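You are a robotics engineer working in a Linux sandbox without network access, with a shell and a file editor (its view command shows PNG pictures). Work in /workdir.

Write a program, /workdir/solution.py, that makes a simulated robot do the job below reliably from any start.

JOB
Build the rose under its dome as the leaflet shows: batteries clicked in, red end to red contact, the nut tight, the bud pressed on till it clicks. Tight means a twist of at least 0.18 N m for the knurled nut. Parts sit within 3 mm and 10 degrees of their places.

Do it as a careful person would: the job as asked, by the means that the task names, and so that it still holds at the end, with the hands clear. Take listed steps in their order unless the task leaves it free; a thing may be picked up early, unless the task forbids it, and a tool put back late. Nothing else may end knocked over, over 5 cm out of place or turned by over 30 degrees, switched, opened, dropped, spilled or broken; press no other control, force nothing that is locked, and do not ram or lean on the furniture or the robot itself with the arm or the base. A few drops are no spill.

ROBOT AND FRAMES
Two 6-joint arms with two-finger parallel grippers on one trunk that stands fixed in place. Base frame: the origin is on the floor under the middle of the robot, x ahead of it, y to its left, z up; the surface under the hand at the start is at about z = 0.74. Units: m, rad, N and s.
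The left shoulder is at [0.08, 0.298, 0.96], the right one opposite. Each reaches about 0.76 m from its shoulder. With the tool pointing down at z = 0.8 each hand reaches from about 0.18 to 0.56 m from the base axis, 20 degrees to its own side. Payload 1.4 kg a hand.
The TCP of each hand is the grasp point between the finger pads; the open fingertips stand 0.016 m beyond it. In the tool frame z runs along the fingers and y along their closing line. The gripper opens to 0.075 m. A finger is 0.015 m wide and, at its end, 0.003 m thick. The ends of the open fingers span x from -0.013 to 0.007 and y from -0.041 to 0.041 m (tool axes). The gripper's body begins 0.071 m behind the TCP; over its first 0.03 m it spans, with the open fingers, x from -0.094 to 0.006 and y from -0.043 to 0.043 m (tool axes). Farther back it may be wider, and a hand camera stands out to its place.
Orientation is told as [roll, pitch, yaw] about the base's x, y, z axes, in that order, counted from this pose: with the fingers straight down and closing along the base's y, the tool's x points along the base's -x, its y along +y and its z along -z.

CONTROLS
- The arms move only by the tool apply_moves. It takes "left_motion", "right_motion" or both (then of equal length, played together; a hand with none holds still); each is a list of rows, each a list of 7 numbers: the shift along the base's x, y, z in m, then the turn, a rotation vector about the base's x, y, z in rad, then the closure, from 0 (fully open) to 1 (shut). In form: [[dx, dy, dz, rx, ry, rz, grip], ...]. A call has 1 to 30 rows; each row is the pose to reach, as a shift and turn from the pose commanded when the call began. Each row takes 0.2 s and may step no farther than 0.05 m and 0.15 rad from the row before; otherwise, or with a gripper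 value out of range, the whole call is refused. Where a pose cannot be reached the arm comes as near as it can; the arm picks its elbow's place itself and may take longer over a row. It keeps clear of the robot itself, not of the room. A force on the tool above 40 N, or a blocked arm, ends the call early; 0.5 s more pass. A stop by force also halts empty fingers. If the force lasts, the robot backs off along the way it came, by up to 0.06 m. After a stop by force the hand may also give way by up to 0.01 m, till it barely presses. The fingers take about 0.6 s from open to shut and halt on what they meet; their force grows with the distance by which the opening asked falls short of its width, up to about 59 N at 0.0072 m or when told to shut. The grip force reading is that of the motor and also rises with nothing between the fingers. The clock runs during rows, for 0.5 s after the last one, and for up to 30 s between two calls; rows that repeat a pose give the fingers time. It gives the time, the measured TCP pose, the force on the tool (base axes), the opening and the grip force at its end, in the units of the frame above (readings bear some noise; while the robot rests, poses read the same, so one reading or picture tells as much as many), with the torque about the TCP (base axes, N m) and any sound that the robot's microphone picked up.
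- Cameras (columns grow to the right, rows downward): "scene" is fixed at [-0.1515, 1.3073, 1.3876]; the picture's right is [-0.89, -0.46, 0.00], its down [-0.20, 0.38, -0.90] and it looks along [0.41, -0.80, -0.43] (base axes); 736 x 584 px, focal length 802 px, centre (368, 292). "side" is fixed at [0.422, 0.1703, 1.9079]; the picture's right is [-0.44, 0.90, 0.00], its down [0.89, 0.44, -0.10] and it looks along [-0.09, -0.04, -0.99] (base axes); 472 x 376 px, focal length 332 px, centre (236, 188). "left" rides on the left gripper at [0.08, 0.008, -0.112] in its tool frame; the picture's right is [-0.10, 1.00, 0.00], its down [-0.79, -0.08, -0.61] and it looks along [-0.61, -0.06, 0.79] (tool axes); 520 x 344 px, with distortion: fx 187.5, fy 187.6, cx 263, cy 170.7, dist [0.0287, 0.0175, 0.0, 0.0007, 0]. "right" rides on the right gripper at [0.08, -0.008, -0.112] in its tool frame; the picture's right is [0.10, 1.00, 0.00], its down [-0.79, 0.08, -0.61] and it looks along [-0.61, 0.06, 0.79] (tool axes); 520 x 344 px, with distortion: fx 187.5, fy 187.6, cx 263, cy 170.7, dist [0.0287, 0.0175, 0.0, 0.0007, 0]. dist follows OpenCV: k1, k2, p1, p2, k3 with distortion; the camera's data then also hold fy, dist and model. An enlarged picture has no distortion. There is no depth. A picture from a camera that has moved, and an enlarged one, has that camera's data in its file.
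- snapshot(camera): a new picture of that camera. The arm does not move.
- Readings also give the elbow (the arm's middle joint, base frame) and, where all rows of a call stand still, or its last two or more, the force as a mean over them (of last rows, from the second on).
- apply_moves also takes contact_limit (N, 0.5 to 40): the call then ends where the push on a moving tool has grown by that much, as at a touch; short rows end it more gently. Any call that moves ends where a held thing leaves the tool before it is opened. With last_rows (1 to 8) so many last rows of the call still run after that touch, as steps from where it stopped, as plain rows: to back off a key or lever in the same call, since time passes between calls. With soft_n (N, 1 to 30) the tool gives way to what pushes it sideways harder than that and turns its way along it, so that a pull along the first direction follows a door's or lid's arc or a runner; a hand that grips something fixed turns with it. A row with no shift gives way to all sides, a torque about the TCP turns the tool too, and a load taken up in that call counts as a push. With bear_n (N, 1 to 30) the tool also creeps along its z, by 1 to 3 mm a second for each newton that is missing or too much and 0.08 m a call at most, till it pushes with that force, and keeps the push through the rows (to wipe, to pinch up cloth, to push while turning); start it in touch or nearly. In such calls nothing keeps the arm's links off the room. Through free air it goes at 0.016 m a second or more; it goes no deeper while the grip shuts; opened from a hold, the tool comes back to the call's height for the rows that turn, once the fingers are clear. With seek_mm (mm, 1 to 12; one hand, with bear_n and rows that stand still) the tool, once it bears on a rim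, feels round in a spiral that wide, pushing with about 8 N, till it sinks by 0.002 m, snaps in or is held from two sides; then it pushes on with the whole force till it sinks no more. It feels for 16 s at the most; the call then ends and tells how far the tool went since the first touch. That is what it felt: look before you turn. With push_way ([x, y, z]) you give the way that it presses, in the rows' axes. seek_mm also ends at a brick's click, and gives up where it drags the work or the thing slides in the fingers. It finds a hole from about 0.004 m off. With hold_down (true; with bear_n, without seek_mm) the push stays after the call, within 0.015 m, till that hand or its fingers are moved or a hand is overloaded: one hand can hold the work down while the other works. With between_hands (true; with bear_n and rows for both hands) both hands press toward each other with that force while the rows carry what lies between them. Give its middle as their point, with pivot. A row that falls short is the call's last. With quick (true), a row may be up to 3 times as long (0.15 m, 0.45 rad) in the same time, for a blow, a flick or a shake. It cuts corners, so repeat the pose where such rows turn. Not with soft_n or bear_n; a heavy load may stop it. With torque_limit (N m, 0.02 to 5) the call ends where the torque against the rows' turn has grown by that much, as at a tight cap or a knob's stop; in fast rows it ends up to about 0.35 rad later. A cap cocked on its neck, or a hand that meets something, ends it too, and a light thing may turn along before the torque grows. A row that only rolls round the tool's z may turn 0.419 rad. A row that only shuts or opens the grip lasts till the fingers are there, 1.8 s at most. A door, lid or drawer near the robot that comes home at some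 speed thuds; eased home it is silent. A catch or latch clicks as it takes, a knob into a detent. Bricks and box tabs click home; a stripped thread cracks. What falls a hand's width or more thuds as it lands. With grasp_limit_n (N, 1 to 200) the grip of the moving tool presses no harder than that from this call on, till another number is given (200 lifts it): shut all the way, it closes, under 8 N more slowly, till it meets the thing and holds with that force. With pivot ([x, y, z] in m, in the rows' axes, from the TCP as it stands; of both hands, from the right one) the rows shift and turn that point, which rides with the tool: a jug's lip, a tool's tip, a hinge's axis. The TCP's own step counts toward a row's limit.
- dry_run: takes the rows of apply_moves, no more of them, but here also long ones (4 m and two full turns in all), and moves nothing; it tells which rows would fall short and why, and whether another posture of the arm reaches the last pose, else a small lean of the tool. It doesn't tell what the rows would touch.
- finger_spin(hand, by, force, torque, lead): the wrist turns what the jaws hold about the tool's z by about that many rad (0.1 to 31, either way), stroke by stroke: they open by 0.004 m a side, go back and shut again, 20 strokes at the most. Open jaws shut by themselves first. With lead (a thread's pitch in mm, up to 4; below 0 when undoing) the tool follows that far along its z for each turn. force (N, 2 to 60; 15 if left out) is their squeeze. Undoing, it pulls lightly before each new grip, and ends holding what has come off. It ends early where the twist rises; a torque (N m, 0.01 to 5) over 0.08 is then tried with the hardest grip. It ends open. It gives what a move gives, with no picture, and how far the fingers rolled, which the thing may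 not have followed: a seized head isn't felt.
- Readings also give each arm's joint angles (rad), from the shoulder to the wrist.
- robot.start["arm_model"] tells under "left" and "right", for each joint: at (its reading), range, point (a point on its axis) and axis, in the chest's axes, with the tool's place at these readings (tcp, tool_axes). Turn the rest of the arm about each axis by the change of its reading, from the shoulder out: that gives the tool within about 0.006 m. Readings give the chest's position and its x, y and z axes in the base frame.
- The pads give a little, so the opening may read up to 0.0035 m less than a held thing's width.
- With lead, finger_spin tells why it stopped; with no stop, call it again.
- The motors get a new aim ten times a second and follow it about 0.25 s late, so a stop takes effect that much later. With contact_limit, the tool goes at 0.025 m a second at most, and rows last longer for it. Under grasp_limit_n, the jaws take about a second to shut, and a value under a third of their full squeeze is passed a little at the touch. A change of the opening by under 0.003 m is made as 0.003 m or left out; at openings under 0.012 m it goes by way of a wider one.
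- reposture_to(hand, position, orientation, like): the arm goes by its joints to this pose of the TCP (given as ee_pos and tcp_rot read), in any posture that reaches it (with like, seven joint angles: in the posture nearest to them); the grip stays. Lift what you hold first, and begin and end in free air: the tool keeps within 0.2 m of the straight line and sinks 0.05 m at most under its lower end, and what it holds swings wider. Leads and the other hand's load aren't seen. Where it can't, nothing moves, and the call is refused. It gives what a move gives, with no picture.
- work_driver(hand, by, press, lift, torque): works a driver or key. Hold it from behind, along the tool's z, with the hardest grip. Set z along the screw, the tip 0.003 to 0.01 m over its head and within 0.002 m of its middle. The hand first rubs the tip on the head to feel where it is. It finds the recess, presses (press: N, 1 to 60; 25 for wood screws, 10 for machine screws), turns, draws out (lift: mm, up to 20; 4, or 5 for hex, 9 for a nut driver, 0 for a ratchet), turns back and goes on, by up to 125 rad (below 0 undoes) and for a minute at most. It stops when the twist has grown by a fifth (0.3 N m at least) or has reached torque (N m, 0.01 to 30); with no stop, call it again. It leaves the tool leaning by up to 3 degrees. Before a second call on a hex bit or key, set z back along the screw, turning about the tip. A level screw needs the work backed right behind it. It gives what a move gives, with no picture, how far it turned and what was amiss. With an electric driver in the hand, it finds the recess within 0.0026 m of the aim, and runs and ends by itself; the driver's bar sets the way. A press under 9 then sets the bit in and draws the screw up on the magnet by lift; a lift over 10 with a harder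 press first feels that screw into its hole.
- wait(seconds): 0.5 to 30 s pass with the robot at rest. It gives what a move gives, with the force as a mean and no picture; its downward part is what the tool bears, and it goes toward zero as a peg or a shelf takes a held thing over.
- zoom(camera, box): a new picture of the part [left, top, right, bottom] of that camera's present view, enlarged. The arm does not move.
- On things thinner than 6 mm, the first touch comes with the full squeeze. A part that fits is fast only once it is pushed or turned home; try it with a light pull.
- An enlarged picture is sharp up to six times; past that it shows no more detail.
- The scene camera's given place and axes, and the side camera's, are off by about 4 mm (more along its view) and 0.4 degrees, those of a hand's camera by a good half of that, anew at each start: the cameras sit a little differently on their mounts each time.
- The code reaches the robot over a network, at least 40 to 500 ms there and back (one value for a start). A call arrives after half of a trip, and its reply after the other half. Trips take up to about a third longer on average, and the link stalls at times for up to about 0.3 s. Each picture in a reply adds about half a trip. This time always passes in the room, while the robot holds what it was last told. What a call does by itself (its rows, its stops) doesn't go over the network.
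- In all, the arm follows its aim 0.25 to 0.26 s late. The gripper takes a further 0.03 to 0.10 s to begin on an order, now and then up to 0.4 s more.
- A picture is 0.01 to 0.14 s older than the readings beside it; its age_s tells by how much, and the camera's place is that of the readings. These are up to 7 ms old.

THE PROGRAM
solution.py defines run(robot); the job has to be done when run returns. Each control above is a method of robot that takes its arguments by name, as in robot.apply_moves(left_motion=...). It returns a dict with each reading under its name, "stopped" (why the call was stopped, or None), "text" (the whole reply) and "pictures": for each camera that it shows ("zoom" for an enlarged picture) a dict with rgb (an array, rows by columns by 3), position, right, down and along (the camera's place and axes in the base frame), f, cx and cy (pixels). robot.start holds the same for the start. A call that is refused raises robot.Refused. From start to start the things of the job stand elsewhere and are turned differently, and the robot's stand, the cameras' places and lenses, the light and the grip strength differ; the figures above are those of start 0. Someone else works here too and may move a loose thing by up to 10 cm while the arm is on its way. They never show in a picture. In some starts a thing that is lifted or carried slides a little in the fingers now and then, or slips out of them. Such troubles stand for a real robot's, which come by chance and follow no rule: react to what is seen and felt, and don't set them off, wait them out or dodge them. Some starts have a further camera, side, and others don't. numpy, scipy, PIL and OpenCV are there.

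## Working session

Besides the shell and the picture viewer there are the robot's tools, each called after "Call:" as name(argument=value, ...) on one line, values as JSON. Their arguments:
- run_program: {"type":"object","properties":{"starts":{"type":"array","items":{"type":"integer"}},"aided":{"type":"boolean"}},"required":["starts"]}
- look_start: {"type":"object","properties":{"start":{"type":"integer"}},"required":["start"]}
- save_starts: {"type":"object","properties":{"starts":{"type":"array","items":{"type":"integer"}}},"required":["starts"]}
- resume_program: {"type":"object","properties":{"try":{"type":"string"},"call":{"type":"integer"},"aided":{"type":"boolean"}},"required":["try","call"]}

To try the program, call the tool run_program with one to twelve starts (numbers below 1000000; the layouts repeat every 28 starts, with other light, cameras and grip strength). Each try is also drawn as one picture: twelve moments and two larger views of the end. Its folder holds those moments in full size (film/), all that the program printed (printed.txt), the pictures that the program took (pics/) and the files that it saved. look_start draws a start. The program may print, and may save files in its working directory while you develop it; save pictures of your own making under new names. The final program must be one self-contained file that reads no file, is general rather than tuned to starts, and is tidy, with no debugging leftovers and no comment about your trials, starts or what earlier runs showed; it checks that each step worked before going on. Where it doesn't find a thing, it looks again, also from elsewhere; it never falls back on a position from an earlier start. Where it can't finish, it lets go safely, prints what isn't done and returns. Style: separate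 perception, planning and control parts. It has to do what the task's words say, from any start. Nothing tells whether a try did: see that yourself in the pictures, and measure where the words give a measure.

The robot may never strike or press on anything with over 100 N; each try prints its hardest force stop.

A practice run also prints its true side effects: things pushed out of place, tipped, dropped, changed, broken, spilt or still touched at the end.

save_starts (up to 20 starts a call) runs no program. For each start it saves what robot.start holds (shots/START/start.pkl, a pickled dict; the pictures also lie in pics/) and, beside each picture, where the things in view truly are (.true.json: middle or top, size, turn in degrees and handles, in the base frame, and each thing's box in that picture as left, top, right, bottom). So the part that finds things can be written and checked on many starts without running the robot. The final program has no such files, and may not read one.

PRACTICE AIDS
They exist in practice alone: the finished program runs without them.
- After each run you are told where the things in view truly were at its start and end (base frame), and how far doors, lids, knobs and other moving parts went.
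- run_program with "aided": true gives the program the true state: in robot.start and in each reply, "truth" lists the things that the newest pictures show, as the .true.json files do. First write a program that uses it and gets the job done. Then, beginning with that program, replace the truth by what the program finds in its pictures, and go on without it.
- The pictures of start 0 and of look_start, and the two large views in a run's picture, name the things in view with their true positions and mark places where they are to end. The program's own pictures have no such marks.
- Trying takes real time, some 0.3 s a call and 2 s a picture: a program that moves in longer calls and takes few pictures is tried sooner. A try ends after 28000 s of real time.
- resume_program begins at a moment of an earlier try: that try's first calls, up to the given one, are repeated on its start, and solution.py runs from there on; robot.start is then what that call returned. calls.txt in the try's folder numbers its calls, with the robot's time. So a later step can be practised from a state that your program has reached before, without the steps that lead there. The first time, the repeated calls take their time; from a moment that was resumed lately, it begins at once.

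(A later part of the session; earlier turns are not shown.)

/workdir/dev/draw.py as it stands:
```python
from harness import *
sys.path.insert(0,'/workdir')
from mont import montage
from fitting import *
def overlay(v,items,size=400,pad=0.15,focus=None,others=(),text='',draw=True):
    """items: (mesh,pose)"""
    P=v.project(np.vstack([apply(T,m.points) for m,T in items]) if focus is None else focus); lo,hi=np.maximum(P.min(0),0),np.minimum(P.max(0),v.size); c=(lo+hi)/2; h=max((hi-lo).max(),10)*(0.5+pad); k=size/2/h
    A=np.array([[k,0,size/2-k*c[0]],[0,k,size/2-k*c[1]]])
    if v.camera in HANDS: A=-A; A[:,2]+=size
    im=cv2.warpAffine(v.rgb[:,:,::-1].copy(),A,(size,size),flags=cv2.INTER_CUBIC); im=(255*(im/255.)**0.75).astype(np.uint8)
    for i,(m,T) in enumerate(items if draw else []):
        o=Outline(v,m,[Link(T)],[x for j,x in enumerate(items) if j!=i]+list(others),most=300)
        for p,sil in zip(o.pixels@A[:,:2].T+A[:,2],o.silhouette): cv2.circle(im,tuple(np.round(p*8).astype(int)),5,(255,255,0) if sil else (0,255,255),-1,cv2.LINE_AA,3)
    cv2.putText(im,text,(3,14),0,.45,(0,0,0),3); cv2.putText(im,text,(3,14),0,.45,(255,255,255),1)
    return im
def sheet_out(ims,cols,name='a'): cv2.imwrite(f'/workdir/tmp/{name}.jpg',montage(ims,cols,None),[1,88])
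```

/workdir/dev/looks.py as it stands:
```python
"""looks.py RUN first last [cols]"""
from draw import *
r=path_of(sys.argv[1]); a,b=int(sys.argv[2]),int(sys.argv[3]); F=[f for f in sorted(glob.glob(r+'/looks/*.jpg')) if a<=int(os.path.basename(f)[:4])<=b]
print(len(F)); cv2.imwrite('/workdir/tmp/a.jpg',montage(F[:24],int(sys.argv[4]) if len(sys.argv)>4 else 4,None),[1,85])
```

```bash
cd /workdir; cat src/shapes.py src/leaflet.py; python3 dev/looks.py 039_start50 385 407 5
```

```text
import numpy as np
from geometry import *
from meshes import *

# ----------------------------------------------------------------------------
# The shapes of the kit's parts and of the things on the bench, in millimetres.
# Each stands on z = 0 with its axis along z, as it does in the finished rose.
# ----------------------------------------------------------------------------
TABLE_HEIGHT = 0.74
BATTERY_SIDE, BATTERY_HEIGHT = 29, 21
POST_TOP, PETAL_CIRCLE = 54, 13


def at(x=0, y=0, z=0, yaw=0, pitch=0, roll=0):
    """A pose from millimetres and degrees."""
    return pose(np.array([x, y, z]) * MM, rotation(UP * yaw * DEG) @ rotation(Y_AXIS * pitch * DEG)
                @ rotation(X_AXIS * roll * DEG))


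def rod(radius, low, high, colour, square=False):
    return lathe([(0, low), (radius, low), (radius, high), (0, high)], colour, 8 if square else 12,
                 square=range(4) if square else ())


def base_shape():
    """The label faces -y and the red contacts stand on the +x side."""
    label = [[(76 * np.sin(angle), -76 * np.cos(angle), z) for angle in np.linspace(-19.2, 19.2, 7) * DEG] for z in (8, 23.6)]
    solids = [lathe([(0, 0), (69, 0), (69, 3.3), (76, 3.3), (76, 28), (73, 36), (64.5, 36), (64.5, 30), (52, 30), (52, 10),
                     (0, 10)], BROWN, 48),
              sheet(np.array(label), 0.7, BRASS),
              lathe([(0, 10), (8, 10), (8, 53), (7, POST_TOP), (3.25, POST_TOP), (3.25, 27), (0, 27)],
                    [BRASS] * 4 + [DARK] * 2, 24, square=(4, 5))]
    for y in (-BATTERY_SIDE, BATTERY_SIDE):
        for x, colour in ((16, RED), (-16, WHITE)):
            solids.append(block((x - 2.9, y - 7.4, 10), (x + 2.9, y + 7.4, 14), DARK))
            solids += [block((x - 2.9, y + 7.4 * way, 10), (x + 2.9, y + 10.3 * way, 21.3), DARK) for way in (1, -1)]
            solids.append(block((26.3 * np.sign(x), y - 3.8, 10), (28.1 * np.sign(x), y + 3.8, 26), colour))
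    return Mesh(*solids)


def battery_shape():
    """Centred on its middle, the red end up."""
    return Mesh(lathe([(0, -25), (7, -25), (7, 8.8), (7, 23.7), (2.6, 23.7), (2.6, 25.2), (0, 25.2)],
                      [DARK, DARK, RED, RED, WHITE, WHITE], 20))


def stem_shape():
    return Mesh(lathe([(0, 0), (2.4, 0), (3, 0.8), (3, 105), (2.44, 106), (0, 106)], GREEN, 8, square=range(6)),
                lathe([(0, 105), (2.5, 105), (2.5, 110.4), (1.5, 112), (0, 112)], GREEN, 16))


def leaf_shape():
    """The blade points along +x."""
    x = np.array([8.6, 11.8, 14.9, 18.5, 21.5, 24.9, 27.8, 29.4, 31.2, 34.5, 37.6, 40.8, 44.1, 47.2, 50.1])
    half = np.array([0.5, 2.9, 6.5, 11.3, 12.1, 14.8, 13.6, 14, 14.6, 12, 11.5, 8.2, 6.4, 3.3, 0.9])
    u = (x - x[0]) / np.ptp(x)
    z = 8.63 + 8.58 * u + 4 * u * (1 - u) * (3.28 + 2.06 * u)
    blade = np.stack([np.stack([x, side * half, z + 0.28 * abs(side) * half], 1) for side in (-1, 0, 1)], 1)
    collar = lathe([(3.25, 0), (6.1, 0), (7, 0.9), (7, 13.1), (6.1, 14), (3.25, 14)], GREEN, 24, True, (0, 5))
    return Mesh(collar, sheet(blade, 1.16, GREEN), rod(1.3, 6, 9.6, GREEN).at(at(z=8.5, pitch=90)))


def calyx_shape():
    cup = lathe([(3.25, 0), (7.1, 0), (7, 2), (16.4, 6.6), (19.5, 11), (19.5, 19), (3.25, 19)], GREEN, 32, True, (0, 6))
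    holes = [block((PETAL_CIRCLE - 2.25, -2.25, 18), (PETAL_CIRCLE + 2.25, 2.25, 19.02), DARK).at(at(yaw=90 * k))
             for k in range(4)]
    return Mesh(cup, *holes)


def petal_wall(up, across):
    """Points of a petal's wall for shares up (0 to 1) and across (-1 to 1); the tab's root is the origin."""
    t = up * (1 - 0.23 * across ** 2 - 0.02 * across ** 4)
    radius = 14.86 + 13.59 * t ** 0.72 + 4 * t * (1 - t) * (11.64 - 3.86 * t) + 14.28 * t ** 6
    angle = np.interp(up, [0, 0.1, 0.2, 0.3, 0.4, 1], [10.3, 24, 32.3, 37.2, 39.5, 39.8]) * across * DEG
    return np.stack([radius * np.cos(angle) - PETAL_CIRCLE, radius * np.sin(angle), 0.68 + 39.56 * t], -1)


def petal_shape():
    """The flower's outside is +x."""
    wall = petal_wall(np.linspace(0, 1, 11)[:, None], np.linspace(-1, 1, 9))
    tab = lathe([(0, -12), (1.1, -12), (2, -11.1), (2, 1.5), (0, 1.5)], RED, 8, square=range(5))
    return Mesh(sheet(wall, 1.33, RED), tab)


def ring_shape(lobes, height, radius, half_angle, bulge, overlap):
    across = np.linspace(-1, 1, 7)
    t = np.linspace(0, 1, 7)[:, None] ** 1.3 * (1 - 0.2 * across ** 2)
    out = (7.5 + (radius - 7.5) * np.sin(t * np.pi / 2) + 4 * t * (1 - t) * bulge * (1.85 - 1.7 * t)
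           + across * (overlap + (1 - overlap) * t))
    angle = half_angle * DEG * across
    wall = np.stack([out * np.cos(angle), out * np.sin(angle), 5.3 + (height - 5.3) * t], -1)
    hub = lathe([(4.47, 0), (7.5, 0), (7.5, 10), (4.47, 10)], RED, 16, True)
    return Mesh(hub, *[sheet(wall, 1, RED).at(at(yaw=360 * k / lobes)) for k in range(lobes)])


def dome_shape():
    crown = [(61 * np.cos(t), 112 + 48 * np.sin(t)) for t in np.linspace(0, np.pi / 2, 8)]
    knob = [(0, 159.2), (10.8, 159.2), (6.8, 162.9), (6.8, 167), (11.8, 170), (11.8, 180), (9.3, 182), (0, 182)]
    return Mesh(lathe([(61, 0)] + crown, GLASS, 40), lathe(knob, BRASS, 24))


def far_board_shape():
    return Mesh(block((-55, -135, 0), (55, 135, 16), WOOD), *[rod(4, 15, 28, WOOD).at(at(-30, y)) for y in (-10, 90)])


def near_board_shape():
    pegs = [(-30, -47.5, 3, 26), (-30, 37.5, 3, 26), (-30, 122.5, 3, 26), (30, 57.5, 3, 21), (30, -52.5, 2.2, 18)]
    return Mesh(block((-55, -137.5, 0), (55, 137.5, 12), WOOD),
                *[rod(half, 11, top, WOOD, True).at(at(x, y)) for x, y, half, top in pegs])


def cradle_shape():
    return Mesh(block((-40, -35, 0), (40, 35, 8), WOOD),
                *[block((x - 1.5, y - 3, 7), (x + 1.5, y + 3, 15.5), WOOD) for x in (-31, -13, 13, 31) for y in (-16, 16)])


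def tray_shape():
    corners = np.array([(-1, -1, 0), (1, -1, 0), (1, 1, 0), (-1, 1, 0)])
    return Mesh(capped([corners * (48 - inset, 58.5 - inset, 0) + (0, 0, z)
                        for inset, z in ((0, 0), (0, 23), (2.5, 23), (2.5, 3))], RED))


def leaflet_shape():
    """The stand with a margin round it; the sheet's lower edge lies along y and leans back toward +x."""
    section = [(-2, 0), (-2, 4), (150, 275), (175, 275), (200, 0)]
    return Mesh(capped([[(x, y, z) for x, z in section] for y in (-218, 218)], WHITE))


class Kind:
    """A sort of thing: its shape, its main colour, its symmetry about z (0 for round) and how it tends to lie."""

    def __init__(self, name, mesh, colour, symmetry=1, rests=((0, 0),), count=1):
        self.name, self.mesh, self.colour, self.symmetry, self.count = name, mesh, colour, symmetry, count
        self.rests = [at(pitch=pitch) @ at(yaw=spin) for pitch, spin in rests]
        for rest in self.rests:
            rest[2, 3] = -apply(rest, mesh.points)[:, 2].min()
        self.footprint = max(np.linalg.norm(((mesh.points - mesh.middle) @ rest[:2, :3].T), axis=1).max() for rest in self.rests)
        count = symmetry if 0 < symmetry < 5 and symmetry != 3 else 24
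        self.turns = np.array([at(yaw=360 * k / count) for k in range(count)])

    def unrest(self, transform):
        """The angle by which a pose leans from the nearest way in which this kind tends to lie."""
        if self.symmetry == 1:
            return min(np.arccos(np.clip(rest[2, :3] @ transform[2, :3], -1, 1)) for rest in self.rests)
        return min(abs(np.arccos(rest[2, 2]) - np.arccos(np.clip(transform[2, 2], -1, 1))) for rest in self.rests)


BASE = Kind("base", base_shape(), BROWN)
BATTERY = Kind("battery", battery_shape(), RED, 0, [(90, 0)], 2)
COVER = Kind("cover", Mesh(lathe([(8.6, 0), (56, 0), (56, 4), (17, 4), (15, 14), (8.6, 14)], OLIVE, 40, True)), OLIVE, 0)
NUT = Kind("nut", Mesh(lathe([(8.4, 0), (15.5, 0), (15.5, 8.4), (14.5, 9.4), (8.4, 9.4)], BRASS, 32, True)), BRASS, 0)
STEM = Kind("stem", stem_shape(), GREEN, 4, [(90, 0)])
LEAF = Kind("leaf", leaf_shape(), GREEN, 1, [(21, 0), (23.5, 28), (23.5, -28)], 3)
CALYX = Kind("calyx", calyx_shape(), GREEN, 4)
PETAL = Kind("petal", petal_shape(), RED, 1, [(65.5, 9), (65.5, -9)], 4)
LARGE_RING = Kind("large ring", ring_shape(5, 41.6, 25.5, 46.1, 2.95, 0.26), RED, 5)
SMALL_RING = Kind("small ring", ring_shape(3, 36.6, 17.5, 76.8, 1.45, 0.09), RED, 3)
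BUD = Kind("bud", Mesh(lathe([(0, 7), (2.6, 7), (2.6, 0.8), (3.4, 0), (6.2, 0), (6.9, 6), (8.5, 14), (8.5, 25.7),
                              (4, 34), (0, 34)], PINK, 20)), PINK, 0, [(90, 0), (0, 0)])
DOME = Kind("dome", dome_shape(), BRASS, 0)
FAR_BOARD = Kind("far board", far_board_shape(), WOOD)
NEAR_BOARD = Kind("near board", near_board_shape(), WOOD)
CRADLE = Kind("cradle", cradle_shape(), WOOD, 2)
TRAY = Kind("tray", tray_shape(), RED, 2)
LEAFLET = Kind("leaflet", leaflet_shape(), WHITE)
import numpy as np
from geometry import *
from shapes import *

# ----------------------------------------------------------------------------
# The steps of the leaflet.
# ----------------------------------------------------------------------------


class Step:
    """A part's seat in the base's frame and the kind of part that takes it. Lengths are given in millimetres.

    Heights count from the seat: at the mouth the part first meets what takes it, below inside it is surely in,
    and at each of the releases it may be let go. It finds its way in from as far aside as the play,
    and may at first stay as much higher as the leeway.
    It comes straight down from the entry; at the sighting height, what takes it can be seen past it.
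    A part that clicks is pushed home in the grip if it can be, and else let go and pressed.
    """

    def __init__(self, name, kind, seat, target, mouth, inside, play, releases=(0,)):
        self.name, self.kind, self.seat, self.target = name, kind, seat, target
        self.mouth, self.inside, self.play, self.releases = mouth * MM, inside * MM, play * MM, np.array(releases) * MM
        self.entry = max(self.mouth + 20 * MM, 50 * MM - seat[2, 3])
        self.sighting = self.mouth + (19 if kind in (SMALL_RING, BUD) else 6) * MM
        self.leeway = {NUT: 5, BATTERY: 6, BUD: 2}.get(kind, 0) * MM
        self.tolerance = (2.3 if kind is DOME else 3.5) * MM
        self.clicks = kind in (BATTERY, BUD)


STEM_TOP = 142


def on_stem(name, kind, height, yaw=0):
    mouth = STEM_TOP - height
    return Step(name, kind, at(z=height, yaw=yaw), STEM, mouth, mouth - 10, 1.4, np.linspace(0, mouth - 20, 4))


STEPS = [
    Step("front battery", BATTERY, at(0, -BATTERY_SIDE, BATTERY_HEIGHT, pitch=90), BASE, 12, 8, 1.5, (0, 6)),
    Step("back battery", BATTERY, at(0, BATTERY_SIDE, BATTERY_HEIGHT, pitch=90), BASE, 12, 8, 1.5, (0, 6)),
    Step("cover", COVER, at(z=30), BASE, 24, 20, 1.4, (0, 8)),
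    Step("nut", NUT, at(z=44.6), BASE, 9.4, 7.4, 1.2),
    Step("stem", STEM, at(z=30), BASE, 24, 20, 0.8),
    on_stem("front leaf", LEAF, 54, -90),
    on_stem("left leaf", LEAF, 68, 180),
    on_stem("right leaf", LEAF, 82),
    on_stem("calyx", CALYX, 96),
    *[Step(f"{side} petal", PETAL, at(yaw=90 * quarter) @ at(PETAL_CIRCLE, 0, 115), CALYX, 12, 8, 1.0)
      for quarter, side in enumerate(("right", "back", "left", "front"))],
    Step("large ring", LARGE_RING, at(z=115), STEM, 27, 21, 2.5, (8, 13)),
    Step("small ring", SMALL_RING, at(z=125), STEM, 17, 13, 2.5, (9, 11)),
    Step("bud", BUD, at(z=137), STEM, 5, 3, 1.5, (0, 2)),
    Step("dome", DOME, at(z=30), BASE, 6, 4, 3),
]
STEPS[-1].entry = 157 * MM
IN_ANY_ORDER = (BATTERY, PETAL)
11
```

View /workdir/tmp/a.jpg

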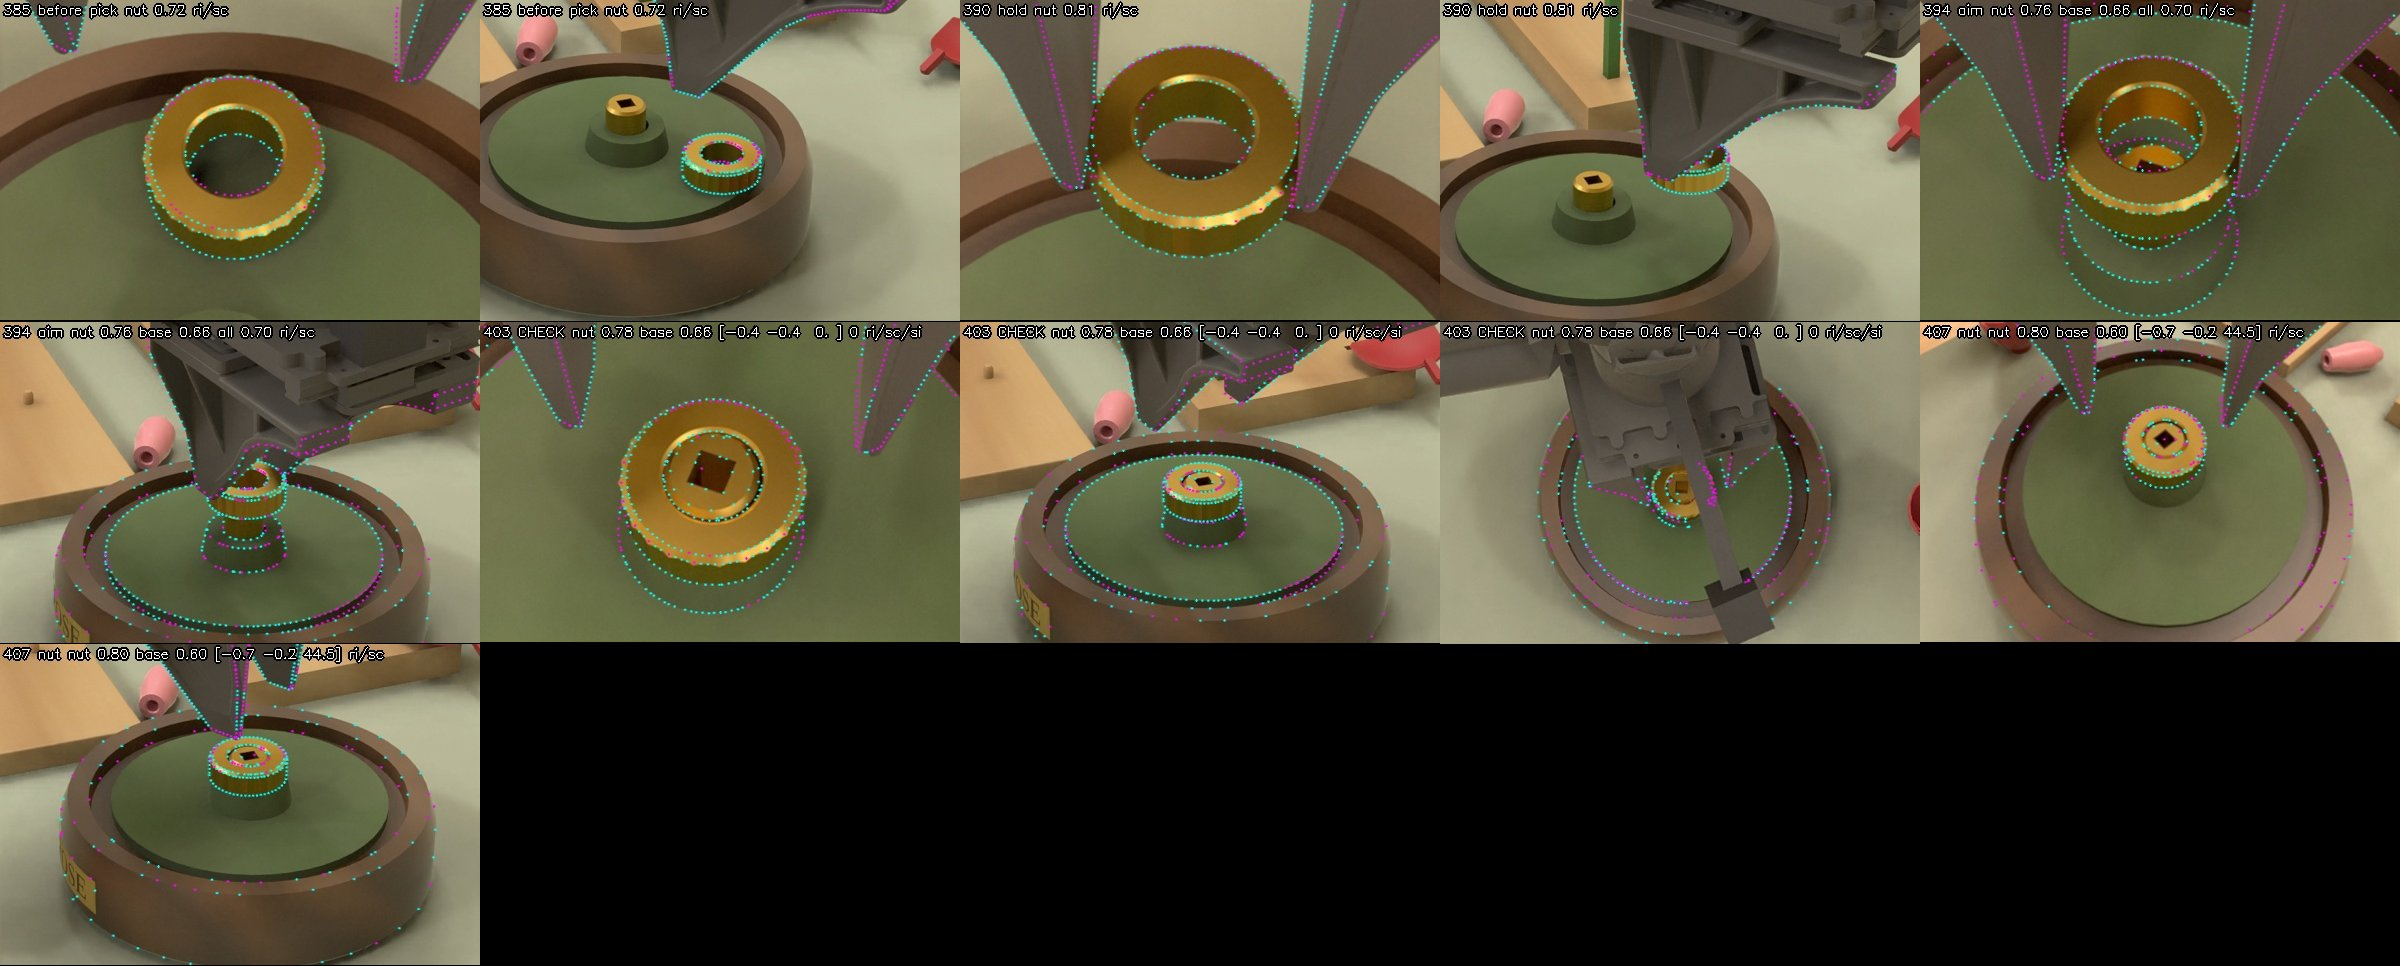

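```bash
cd /workdir; grep -n "nut" runs/039_start50/notes.txt | head -12 | cut -c1-120; grep "nut" runs/039_start51/notes.txt | head -30 | cut -c1-120; python3 - <<'E'
import glob,cv2,numpy as np
F=sorted(glob.glob('/workdir/runs/039_start50/looks/032[0-9]_*_0.jpg'))[:2]+sorted(glob.glob('/workdir/runs/039_start50/looks/03[89][05]_*_0.jpg'))[:2]
cv2.imwrite('/workdir/tmp/a.jpg',np.hstack([cv2.imread(f) for f in F]))
E
```

```text
60:[234] refit nut 0.68
85:[280] refit nut 0.73
109:[320] PLAN nut right 0.4 15.6 w 31.0 None
110:[323] before pick nut 0.76 d[-2.6 -0.8 0.6 1deg] ri/sc
113:[328] hold nut 0.76 d[1.6 -0.3 -1.2 0deg] ri/sc
115:[330] DROP nut [ 430. -214.2 840.3] None
117:[331] TROUBLE the nut is not where it was
119:[350] CHECK nut 0.18 d[5.6 -5.1 4.4 29deg] base 0.72 d[0.1 1.1 0.2 0deg] [ 5.6 -5.1 0. ] 29 le/le/le/ri/ri/ri/sc/si
120:[366] refit nut 0.12
122:[366] [ 0.4807 -0.267 ] [('nut', 0.3), ('nut', 0.24), ('nut', 0.23), ('nut', 0.22), ('nut', 0.21)]
123:[366] [ 0.4607 -0.283 ] [('nut', 0.21), ('nut', 0.19), ('nut', 0.19), ('nut', 0.09), ('nut', 0.08)]
124:[366] [ 0.4927 -0.247 ] [('nut', 0.22), ('nut', 0.11)]
[279] PLAN nut right 0.3 15.1 w 31.0 None
[282] before pick nut 0.83 d[1.4 0.0 0.3 1deg] ri/sc
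[287] hold nut 0.82 d[-0.5 -0.6 -0.8 0deg] ri/sc
[290] DROP nut [ 452.4 -153.4 834.9] None
[291] TROUBLE the nut is not where it was
[310] refit nut 0.09
[310] [ 0.3995 -0.2423] [('nut', 0.5), ('nut', 0.39), ('nut', 0.25), ('nut', 0.16)]
[310] [ 0.3963 -0.2492] [('nut', 0.51), ('nut', 0.4), ('nut', 0.26), ('nut', 0.14)]
[310] found nut 0.51 [ 396.4 -249.1 745.7] 2.1
[310] PLAN nut right 0.4 15.3 w 31.0 None
[313] before pick nut 0.78 d[-0.7 0.9 1.1 1deg] ri/sc
[320] hold nut 0.72 d[-0.7 -0.6 -1.8 1deg] ri/sc
[324] aim nut 0.73 d[-0.0 0.0 0.1 0deg] base 0.71 d[0.2 0.1 0.0 0deg] all 0.77 ri/sc
[333] CHECK nut 0.76 d[0.0 0.0 -0.1 0deg] base 0.72 d[0.2 -0.6 -0.1 0deg] [0. 0. 0.] 0 ri/sc
[337] nut nut 0.85 d[-0.4 -0.1 0.1 0deg] base 0.70 d[-0.4 -0.1 -0.0 0deg] [-0.3 -0.1 49.4] le/sc
[353] nut nut 0.84 d[-0.2 0.1 -0.9 0deg] base 0.65 d[0.6 1.0 0.0 1deg] [-0.5 0. 48.5] le/sc
[362] nut nut 0.86 d[-0.1 0.0 -0.9 0deg] base 0.66 d[0.2 0.4 0.0 1deg] [-0.6 0.1 47.5] le/sc
[371] nut nut 0.84 d[0.0 -0.0 -0.9 0deg] base 0.66 d[0.1 0.4 0.0 1deg] [-0.6 0.1 46.6] le/sc
[380] nut nut 0.83 d[-0.0 -0.0 -0.9 0deg] base 0.65 d[0.2 0.3 0.1 0deg] [-0.6 0. 45.7] le/sc
[409] nut nut 0.82 d[0.1 -0.0 -1.0 0deg] base 0.66 d[-0.1 0.2 0.0 0deg] [-0.6 0. 44.8] le/sc
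[424] nut nut 0.86 d[0.2 -0.1 -0.1 0deg] base 0.71 d[-0.1 -0.2 -0.0 0deg] [-0.3 -0.1 44.7] le/sc
[424] ===== nut t=602
```

View /workdir/tmp/a.jpg

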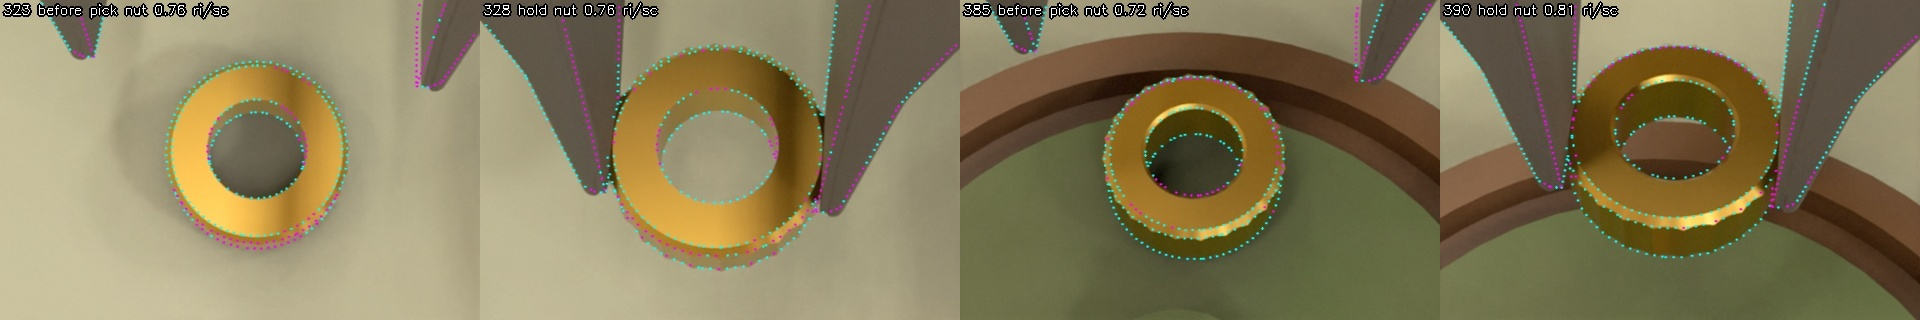

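```bash
cd /workdir; cat src/grasps.py; for r in 50 51; do awk '/DROP small/{f=1} f{print; n++} n>32{exit}' runs/039_start$r/notes.txt | grep -v "\[(" | cut -c1-170; echo; done
```

```text
from functools import lru_cache
import itertools
import cv2
import numpy as np
from geometry import *
from shapes import *
from robotshape import *
from collision import *

# ----------------------------------------------------------------------------
# Ways to hold each kind of part.
# ----------------------------------------------------------------------------
STANDOFF = 0.045
TIP = np.array([0.9 * MM, 0, FINGERTIP])


def backed(tools, distance):
    """Tool poses drawn back along their fingers."""
    return tools @ pose(-distance * UP)


class Grasp:
    """A tool pose in the part's frame; settled is where it is once the part has swivelled into line with the pads."""

    def __init__(self, kind, transform, width, cost=0.0, settled=None, gaps=(7, 4.5, 2.8), places=True, passes=False):
        self.kind, self.pose, self.width, self.cost = kind, transform, width, cost
        self.settled = transform if settled is None else settled
        self.places, self.passes = places, passes
        self.openings = [min(width + 2 * gap * MM, FULL_OPENING) for gap in gaps]

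    @lru_cache(4096)
    def fits(self, opening):
        """Whether the fingers get round the part at this opening, and shut on it where they should."""
        if not opening:
            return True
        part = own_surface(self.kind)
        coming = moved(np.array([backed(self.pose, back) for back in (0, 0.01, 0.025)]), hand_balls(round(opening, 3)))
        shut = moved(self.settled, hand_balls(round(self.width + 3 * MM, 3)))
        return part.room(coming, 2 * MM).min() > 1.5 * MM and part.room(shut, 2 * MM) > 0.6 * MM


@lru_cache
def own_surface(kind):
    return Obstacles([surface(kind.mesh, np.eye(4))])


def pinch(centre, closing, approach, depth):
    """The tool pose with the fingertips this many millimetres beyond a point."""
    return pose(np.asarray(centre) * MM, frame(approach, closing)) @ at(0.45 * depth - 0.9, 0, depth - FINGERTIP / MM)


def on_pad(across, along):
    """Whether places, counted from the middle of a finger's end, lie on its face."""
    return (across < 5.3 * MM) & (across > 0.9 * along - 5.3 * MM) & (along <= 0)


def squared_up(kind, tool):
    """The tool pose near this one at which the fingers shut furthest on a thin part, and the width between them."""
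    slopes = np.stack(np.meshgrid(*[np.linspace(-0.4, 0.4, 33)] * 2), -1).reshape(-1, 2)
    for _ in range(2):
        points = apply(inverse(tool), kind.mesh.scatter(MM)[0]) - TIP
        points = points[on_pad(points[:, 0], points[:, 2])]
        middle = points.mean(0)
        sides = points[:, 1] - slopes @ (points - middle)[:, [0, 2]].T
        highs, lows = (sides + 0.05 * points[:, 2]).max(1), (sides - 0.05 * points[:, 2]).min(1)
        best = (highs - lows).argmin()
        centre = TIP + (middle[0], (highs + lows)[best] / 2, middle[2])
        tool = tool @ pose(centre, rotation([-slopes[best, 1], 0, slopes[best, 0]])) @ pose(-centre * (1, 0, 1))
    return tool, (highs - lows)[best]


def across_axis(kind, width, spots, tilts, yaws=(0,), **options):
    """Pinches across the part's axis; spots are (height, depth) in order of merit, tilt 0 comes from the top."""
    return [Grasp(kind, at(yaw=yaw) @ at(z=height, pitch=tilt) @ pinch((0, 0, 0), Y_AXIS, -UP, depth), width * MM,
                  0.15 * rank, **options)
            for (rank, (height, depth)), tilt, yaw in itertools.product(enumerate(spots), tilts, yaws)]


def tab_pinches():
    """A petal is light and swivels into line when its tab is pinched askew."""
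    grasps = []
    for straight in across_axis(PETAL, 4, [(-6, 4), (-6, 2.2)], range(-180, 180, 15), (0, 180)):
        for twist, roll in itertools.product(range(-30, 31, 15), (-18, 0, 18)):
            askew = at(z=13) @ at(yaw=twist, roll=roll) @ at(z=-13)
            grasps.append(Grasp(PETAL, straight.pose @ askew, 4 * MM, straight.cost + (twist / 35) ** 2 + (roll / 25) ** 2,
                                straight.pose, (8, 5.5, 3.5), places=False))
    return grasps


def edge_pinches():
    """Across a petal's whole width."""
    edge = petal_wall(0.7, 1.0)
    straight = [Grasp(PETAL, at(edge[0], 0, edge[2]) @ at(yaw=yaw, pitch=tilt) @ pinch((0, 0, 0), Y_AXIS, -UP, depth),
                      44 * MM, 1.2 + 0.2 * (depth < 4), places=False)
                for yaw in (0, 180) for tilt in range(-180, 180, 15) for depth in (5, 2.5)]
    return straight


def wall_pinches():
    grasps = []
    for up, across, slant, side in itertools.product((0.75, 0.86), (0, -0.35, 0.35, -0.65, 0.65), range(-80, 81, 20), (1, -1)):
        centre, higher, beside = petal_wall(np.array([0, 0.01, 0]) + up, np.array([0, 0, 0.01]) + across)
        normal = unit(np.cross(beside - centre, higher - centre))
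        approach = rotation(normal * slant * DEG) @ (np.cross(normal, np.cross(normal, UP)))
        tool, width = squared_up(PETAL, pinch(centre, side * normal, approach, 4))
        if width < 4.5 * MM:
            grasps.append(Grasp(PETAL, tool, width + 0.5 * MM, 100 * width + 0.3 * (slant / 80) ** 2, gaps=(6, 4), passes=True))
    return grasps


def blade_pinches():
    slope = at(35, 0, 20, pitch=-10)
    pinches = [squared_up(LEAF, slope @ at(yaw=yaw) @ pinch((0, 0, 0), side * UP, -X_AXIS, 3))
               for yaw in range(-100, 101, 20) for side in (1, -1)]
    return [Grasp(LEAF, tool, width + 0.5 * MM, 0.5 + 100 * width, passes=True) for tool, width in pinches]


def presses(kind):
    """Holds for pressing a part home, counted from its top: the bud is pinched, else the shut fingertips are set on it."""
    if kind is BUD:
        return across_axis(kind, 17, [(-8.3, 3), (-7.3, 3)], range(-75, 76, 5))
    return [Grasp(kind, at(pitch=tilt) @ pinch((0, 0, 0), Y_AXIS, -UP, 0) @ at(np.clip(tilt / 8, -4, 4)), 0.0)
            for tilt in range(-70, 71, 10)]


@lru_cache
def grasps_of(kind):
    every, upper = range(-180, 180, 15), range(-120, 121, 12)
    sideways = [tilt * side for tilt in range(30, 151, 12) for side in (1, -1)]
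    return {
        BATTERY: lambda: across_axis(kind, 14, [(0, 4.5), (0, 3.2), (0, 2)], sideways),
        COVER: lambda: across_axis(kind, 32, [(10.5, 5), (12, 5), (14, 5)], range(-60, 61, 10)),
        NUT: lambda: across_axis(kind, 31, [(6.5, 5), (8, 5), (9.5, 5), (10, 4)], every),
        STEM: lambda: (across_axis(kind, 6, [(70, 9), (90, 8), (70, 3)], upper, passes=True)
                       + across_axis(kind, 6, [(70, 9), (70, 3), (70, 1.5), (45, 1.5), (70, 0), (45, 0)], sideways)),
        LEAF: lambda: blade_pinches() + across_axis(kind, 14, [(7, 4.5), (10, 4.5), (12.5, 4)], every,
                                                    [yaw + side for yaw in range(-45, 46, 15) for side in (0, 180)]),
        CALYX: lambda: across_axis(kind, 39, [(14, 6), (17, 5)], every, range(0, 90, 15)),
        PETAL: lambda: tab_pinches() + edge_pinches() + wall_pinches(),
        LARGE_RING: lambda: across_axis(kind, 53, [(33, 5.5), (34.5, 4)], upper, gaps=(7, 4.5)),
        SMALL_RING: lambda: across_axis(kind, 36, [(29.5, 4)], upper, gaps=(7, 4.5)),
        BUD: lambda: (across_axis(kind, 17, [(25.5, 4), (26.5, 4)], upper, passes=True)
                      + across_axis(kind, 15.5, [(10, 4), (8, 4), (7, 2.5)], sideways, places=False)),
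        DOME: lambda: across_axis(kind, 23.6, [(175, 9)], range(-90, 91, 10), gaps=(10, 7)),
    }[kind]()


# ----------------------------------------------------------------------------
# Makeshift holds on a part that lies badly, for the attitudes that the arm can take there.
# ----------------------------------------------------------------------------
CELL = 1.25 * MM
DISCS = [cv2.getStructuringElement(cv2.MORPH_ELLIPSE, (size, size)) for size in (5, 9)]
PAD = np.uint8(on_pad(*np.meshgrid(np.arange(-21, 5) * CELL, np.arange(-18, 1) * CELL)))


def tips_drop(matrix, width):
    """How far the lowest corner of the fingers' ends lies under the point between them."""
    return 5.3 * MM * abs(matrix[2, 0]) + (width / 2 + 2.4 * MM) * abs(matrix[2, 1])


def snatches(kind, part, matrices):
    """Pinches at the places where the width between the fingers changes least with an error in their place."""
    middle, grasps = apply(part, kind.mesh.middle), []
    points = apply(part, kind.mesh.scatter(max(1.1 * MM, kind.mesh.radius / 35))[0]) - middle
    half = int(kind.mesh.radius / CELL) + 10
    across, along = np.meshgrid(*[np.arange(-half, half + 1) * CELL] * 2)
    for matrix in matrices:
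        local = points @ matrix
        cells = tuple(np.round(local[:, [2, 0]].T / CELL).astype(int) + half)
        sides = np.full((2, *across.shape), -1, np.float32)
        for side, way in zip(sides, (1, -1)):
            np.maximum.at(side, cells, np.float32(way * local[:, 1]))
            side[:] = cv2.dilate(side, PAD, anchor=(21, 18))
        width, tips = sides.sum(0), np.stack([across, (sides[0] - sides[1]) / 2, along], -1)
        near_loss, far_loss = (width - cv2.erode(width, disc) for disc in DISCS)
        cost = (0.4 * near_loss + 0.15 * np.minimum(far_loss, 6 * MM)) / MM + 12 * np.hypot(across, along)
        lowest_corner = tips @ matrix[2] - tips_drop(matrix, width + 6 * MM)
        cost[(width < 0) | (width > 0.062) | (near_loss > 1.6 * MM) | (lowest_corner < points[:, 2].min() + 1.2 * MM)] = np.inf
        for _ in range(4):
            cell = np.unravel_index(cost.argmin(), cost.shape)
            pinched = local[on_pad(*(local - tips[cell] - (0, 0, CELL / 2))[:, [0, 2]].T)]
            if cost[cell] == np.inf or not len(pinched):
                break
            touches = [pinched[way * pinched[:, 1] > (way * pinched[:, 1]).max() - 0.5 * MM].mean(0) for way in (1, -1)]
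            slant = (np.linalg.norm((touches[0] - touches[1])[[0, 2]]) - 2 * MM) / (width[cell] + 4 * MM)
            if slant < 0.55:
                tool = pose(middle + matrix @ (tips[cell] - TIP), matrix)
                grasps.append(Grasp(kind, inverse(part) @ tool, max(float(width[cell]), 2 * MM),
                                    cost[cell] + 5 * max(0, slant) ** 2, places=False))
            cost[np.hypot(across - across[cell], along - along[cell]) < 7 * MM] = np.inf
    return grasps


def holds_down(kind, part, matrices):
    """The shut fingertips set on the low, open places of a flat part."""
    points, grasps = apply(part, kind.mesh.scatter(4 * MM)[0]), []
    outline = cv2.convexHull(np.float32(points[:, :2]))
    depths = np.array([cv2.pointPolygonTest(outline, np.float32(point[:2]), True) for point in points])
    spots = np.flatnonzero((depths > 7 * MM) & (points[:, 2] < points[:, 2].min() + 6 * MM))
    for matrix, spot in zip(matrices, itertools.cycle(spots)):
        tool = inverse(part) @ pose(points[spot] + (tips_drop(matrix, 0) + MM) * UP - matrix @ TIP, matrix)
        if own_surface(kind).room(moved(shifted(tool, 3 * MM * part[2, :3]), hand_balls(0.0))) > 0.5 * MM:
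            grasps.append(Grasp(kind, tool, 0.0, 100 * (depths.max() - depths[spot]), gaps=(0,)))
    return grasps
[5254] DROP small ring [ 387.5 -198. 983.9] None
[5254] TROUBLE dropped
[5255] TROUBLE the small ring is not where it was
[5273] raw [-1.6 -8.1 -3.1]
[5273] CHECK small ring 0.69 d[-1.0 2.4 -0.3 11deg] stem 0.67 d[-0.1 -0.6 0.3 1deg] [-1.6 -8.1 -3.1] 10 le/le/le/ri/ri/ri/sc/si
[5273] PLAN small ring right 0.8 11.1 w 36.0 None
[5276] before pick small ring 0.28 d[0.7 -1.1 -2.3 8deg] ri/sc
[5276] TROUBLE the small ring is not where it was
[5295] raw [-3.4 -0.7 -2.4]
[5295] CHECK small ring 0.53 d[-2.9 1.6 -1.8 15deg] stem 0.70 d[-0.1 -0.5 0.4 2deg] [-3.4 -0.7 -2.4] 11 le/le/le/ri/ri/ri/sc/si
[5295] TROUBLE the small ring cannot be picked up
[5312] raw [ 3.8 -5.3 -7.5]
[5312] CHECK small ring 0.73 d[1.4 0.2 -0.8 5deg] stem 0.64 d[-0.2 -0.5 0.3 1deg] [ 3.8 -5.3 -7.5] 27 le/le/le/ri/ri/ri/sc/si
[5312] PLAN small ring right 1.2 16.8 w 36.5 makeshift None
[5315] before pick small ring 0.35 d[1.1 -1.1 1.3 17deg] ri/sc
[5315] TROUBLE the small ring is not where it was
[5334] raw [ 6.4 -5.5 -5.8]
[5334] CHECK small ring 0.79 d[4.0 0.2 -1.1 20deg] stem 0.71 d[-0.2 -0.5 0.2 1deg] [ 6.4 -5.5 -5.8] 14 le/le/le/ri/ri/ri/sc/si
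[5334] PLAN small ring right 1.1 18.7 w 35.9 makeshift None
[5337] before pick small ring 0.62 d[-1.4 -1.0 5.1 6deg] ri/sc
[5337] TROUBLE the small ring cannot be picked up
[5356] raw [ 3. -5.4 -7.7]
[5356] CHECK small ring 0.65 d[2.6 0.7 -3.0 12deg] stem 0.65 d[-0.2 -0.5 0.3 1deg] [ 3. -5.4 -7.7] 15 le/le/le/ri/ri/ri/sc/si
[5356] TROUBLE the small ring cannot be picked up
[5373] refit small ring 0.43
[5373] refit base 0.46
[5373] PLAN bud left 4.8 9.3 w 17.0 None
[5376] before pick bud 0.77 d[-0.5 0.1 -1.2 0deg] le/sc
[5378] at grasp [ 0.1 -0.3 9.3] elbow 0.96
[5380] TROUBLE something is in the way of the left hand
[5381] PLAN bud left 5.0 21.0 w 17.0 None
[5384] before pick bud 0.73 d[0.2 0.7 -0.6 1deg] le/sc

[966] DROP small ring [468.5 31.3 953.1] None
[966] TROUBLE dropped
[967] TROUBLE the small ring is not where it was
[986] raw [ 1.5 -3.2 -4.3]
[986] CHECK small ring 0.63 d[2.4 -3.5 -4.2 11deg] stem 0.44 d[-0.4 -0.2 0.1 1deg] [ 1.5 -3.2 -4.3] 11 le/le/le/ri/ri/ri/sc/si
[986] TROUBLE the small ring cannot be picked up
[1003] raw [ 1.3 -2.5 -3.9]
[1003] CHECK small ring 0.60 d[2.2 -2.8 -3.8 12deg] stem 0.38 d[-0.4 -0.2 0.2 1deg] [ 1.3 -2.5 -3.9] 12 le/le/le/ri/ri/ri/sc/si
[1003] TROUBLE the small ring cannot be picked up
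[1020] raw [ 1.9 -3.5 -4.2]
[1020] CHECK small ring 0.66 d[2.8 -3.8 -4.2 11deg] stem 0.52 d[-0.4 -0.2 0.1 1deg] [ 1.9 -3.5 -4.2] 12 le/le/le/ri/ri/ri/sc/si
[1020] TROUBLE the small ring cannot be picked up
[1037] raw [ 1.4 -3.1 -4. ]
[1037] CHECK small ring 0.58 d[2.3 -3.4 -3.9 12deg] stem 0.39 d[-0.4 -0.1 0.3 1deg] [ 1.4 -3.1 -4. ] 12 le/le/le/ri/ri/ri/sc/si
[1037] TROUBLE the small ring cannot be picked up
[1054] raw [ 1.8 -3.4 -4.1]
[1054] CHECK small ring 0.56 d[2.7 -3.7 -4.1 12deg] stem 0.43 d[-0.4 -0.2 0.1 1deg] [ 1.8 -3.4 -4.1] 12 le/le/le/ri/ri/ri/sc/si
[1054] TROUBLE the small ring cannot be picked up
[1071] refit small ring 0.64
[1071] refit base 0.57
[1071] PLAN bud left 3.7 3.2 w 15.5 None
[1074] before pick bud 0.78 d[-0.6 0.3 0.4 1deg] le/sc
[1075] at grasp [1.8 0.9 0.5] elbow 1.96
[1076] shut 14.6 55.2
[1079] hold bud 0.78 d[-0.5 0.2 -1.2 1deg] le/sc
[1081] DROP bud [381.2 -38.3 873.5] None
[1081] TROUBLE dropped
[1082] TROUBLE the bud is not where it was
[1101] refit small ring 0.63
[1101] refit bud 0.07
[1101] found bud 0.58 [306.3 -93.1 748.9] 2.1
```

```bash
cd /workdir; python3 - <<'E'
import glob,cv2,numpy as np
F=sorted(glob.glob('/workdir/runs/039_start51/looks/0986_*.jpg'))[:7:2]+sorted(glob.glob('/workdir/runs/039_start50/looks/5312_*.jpg'))[:7:2]
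I=[cv2.resize(cv2.imread(f),(480,320)) for f in F]
cv2.imwrite('/workdir/tmp/a.jpg',np.vstack([np.hstack(I[:4]),np.hstack(I[4:8])]))
E
tail -n 28 runs/039_start51/notes.txt | cut -c1-170
```

```text
[1142] PLAN dome right 0.5 50.9 w 23.6 None
[1145] before pick dome 0.74 d[0.1 0.1 -0.0 0deg] ri/sc
[1146] at grasp [-0. -2.5 0.4] elbow 1.85
[1148] at grasp [-0.2 1.1 1.3] elbow 1.85
[1149] shut 22.9 55.1
[1152] hold dome 0.72 d[-2.7 -1.1 -0.4 1deg] ri/sc
[1152] seat 0.2 50.5 0.0
[1154] regain left [-0.4 -0.6 0.0 0deg] True
[1159] aim dome 0.73 d[-1.1 -0.1 -0.2 0deg] base 0.82 d[0.2 -1.1 0.1 0deg] all 0.84 sc/le/si
[1160] steer 149.0 [0. 0. 0.] [ 1.6 -2.8 -1.1]
[1161] steer 110.0 [-0.9 1.7 0.6] [ 0.1 -0.2 0.5]
[1162] steer 70.0 [-1. 1.8 0.3] [0.7 1.1 1.5]
[1163] steer 25.0 [-1.4 1.1 -0.6] [ 0.8 -1.3 -1.2]
[1166] aim dome 0.81 d[0.8 0.6 0.5 0deg] base 0.78 d[-0.4 -0.1 0.1 0deg] all 0.72 sc/le/si
[1167] steer 15.0 [-1.9 1.9 0.2] [-0. 0.1 -0.6]
[1168] steer 9.5 [-1.9 1.8 0.5] [-2.5 -0.4 -0.2]
[1169] steer 9.5 [-0.4 2.1 0.7] [ 1.9 2.6 -2.1]
[1170] steer 9.5 [-1.5 0.5 1.9] [0.4 2.1 0.8]
[1171] steer 4.0 [-1.7 -0.8 1.4] [-1.7 -2.9 2.2]
[1172] steer 4.0 [-0.7 1. 0.1] [-1. -0.9 0.4]
[1173] steer 2.0 [-0.2 1.5 -0.1] [1.4 1. 1.9]
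[1174] steer 2.0 [-1. 0.9 -1.3] [ 2.4 0.5 -1.5]
[1175] steer 2.0 [-2.4 0.6 -0.3] [ 0.7 -0.3 -1.5]
[1178] aim dome 0.80 d[-0.2 -0.1 0.1 0deg] base 0.77 d[0.1 -0.2 0.0 0deg] all 0.77 sc/le/si
[1178] hangs [-0.1 -0.7 0.8]
[1184] raw [-0.8 -0.6 0.4]
[1184] CHECK dome 0.80 d[-0.8 -0.6 0.4 0deg] base 0.80 d[0.5 -0.5 0.0 1deg] [-0.8 -0.6 0.4] 0 ri/sc/le
[1184] ===== dome t=1857
```

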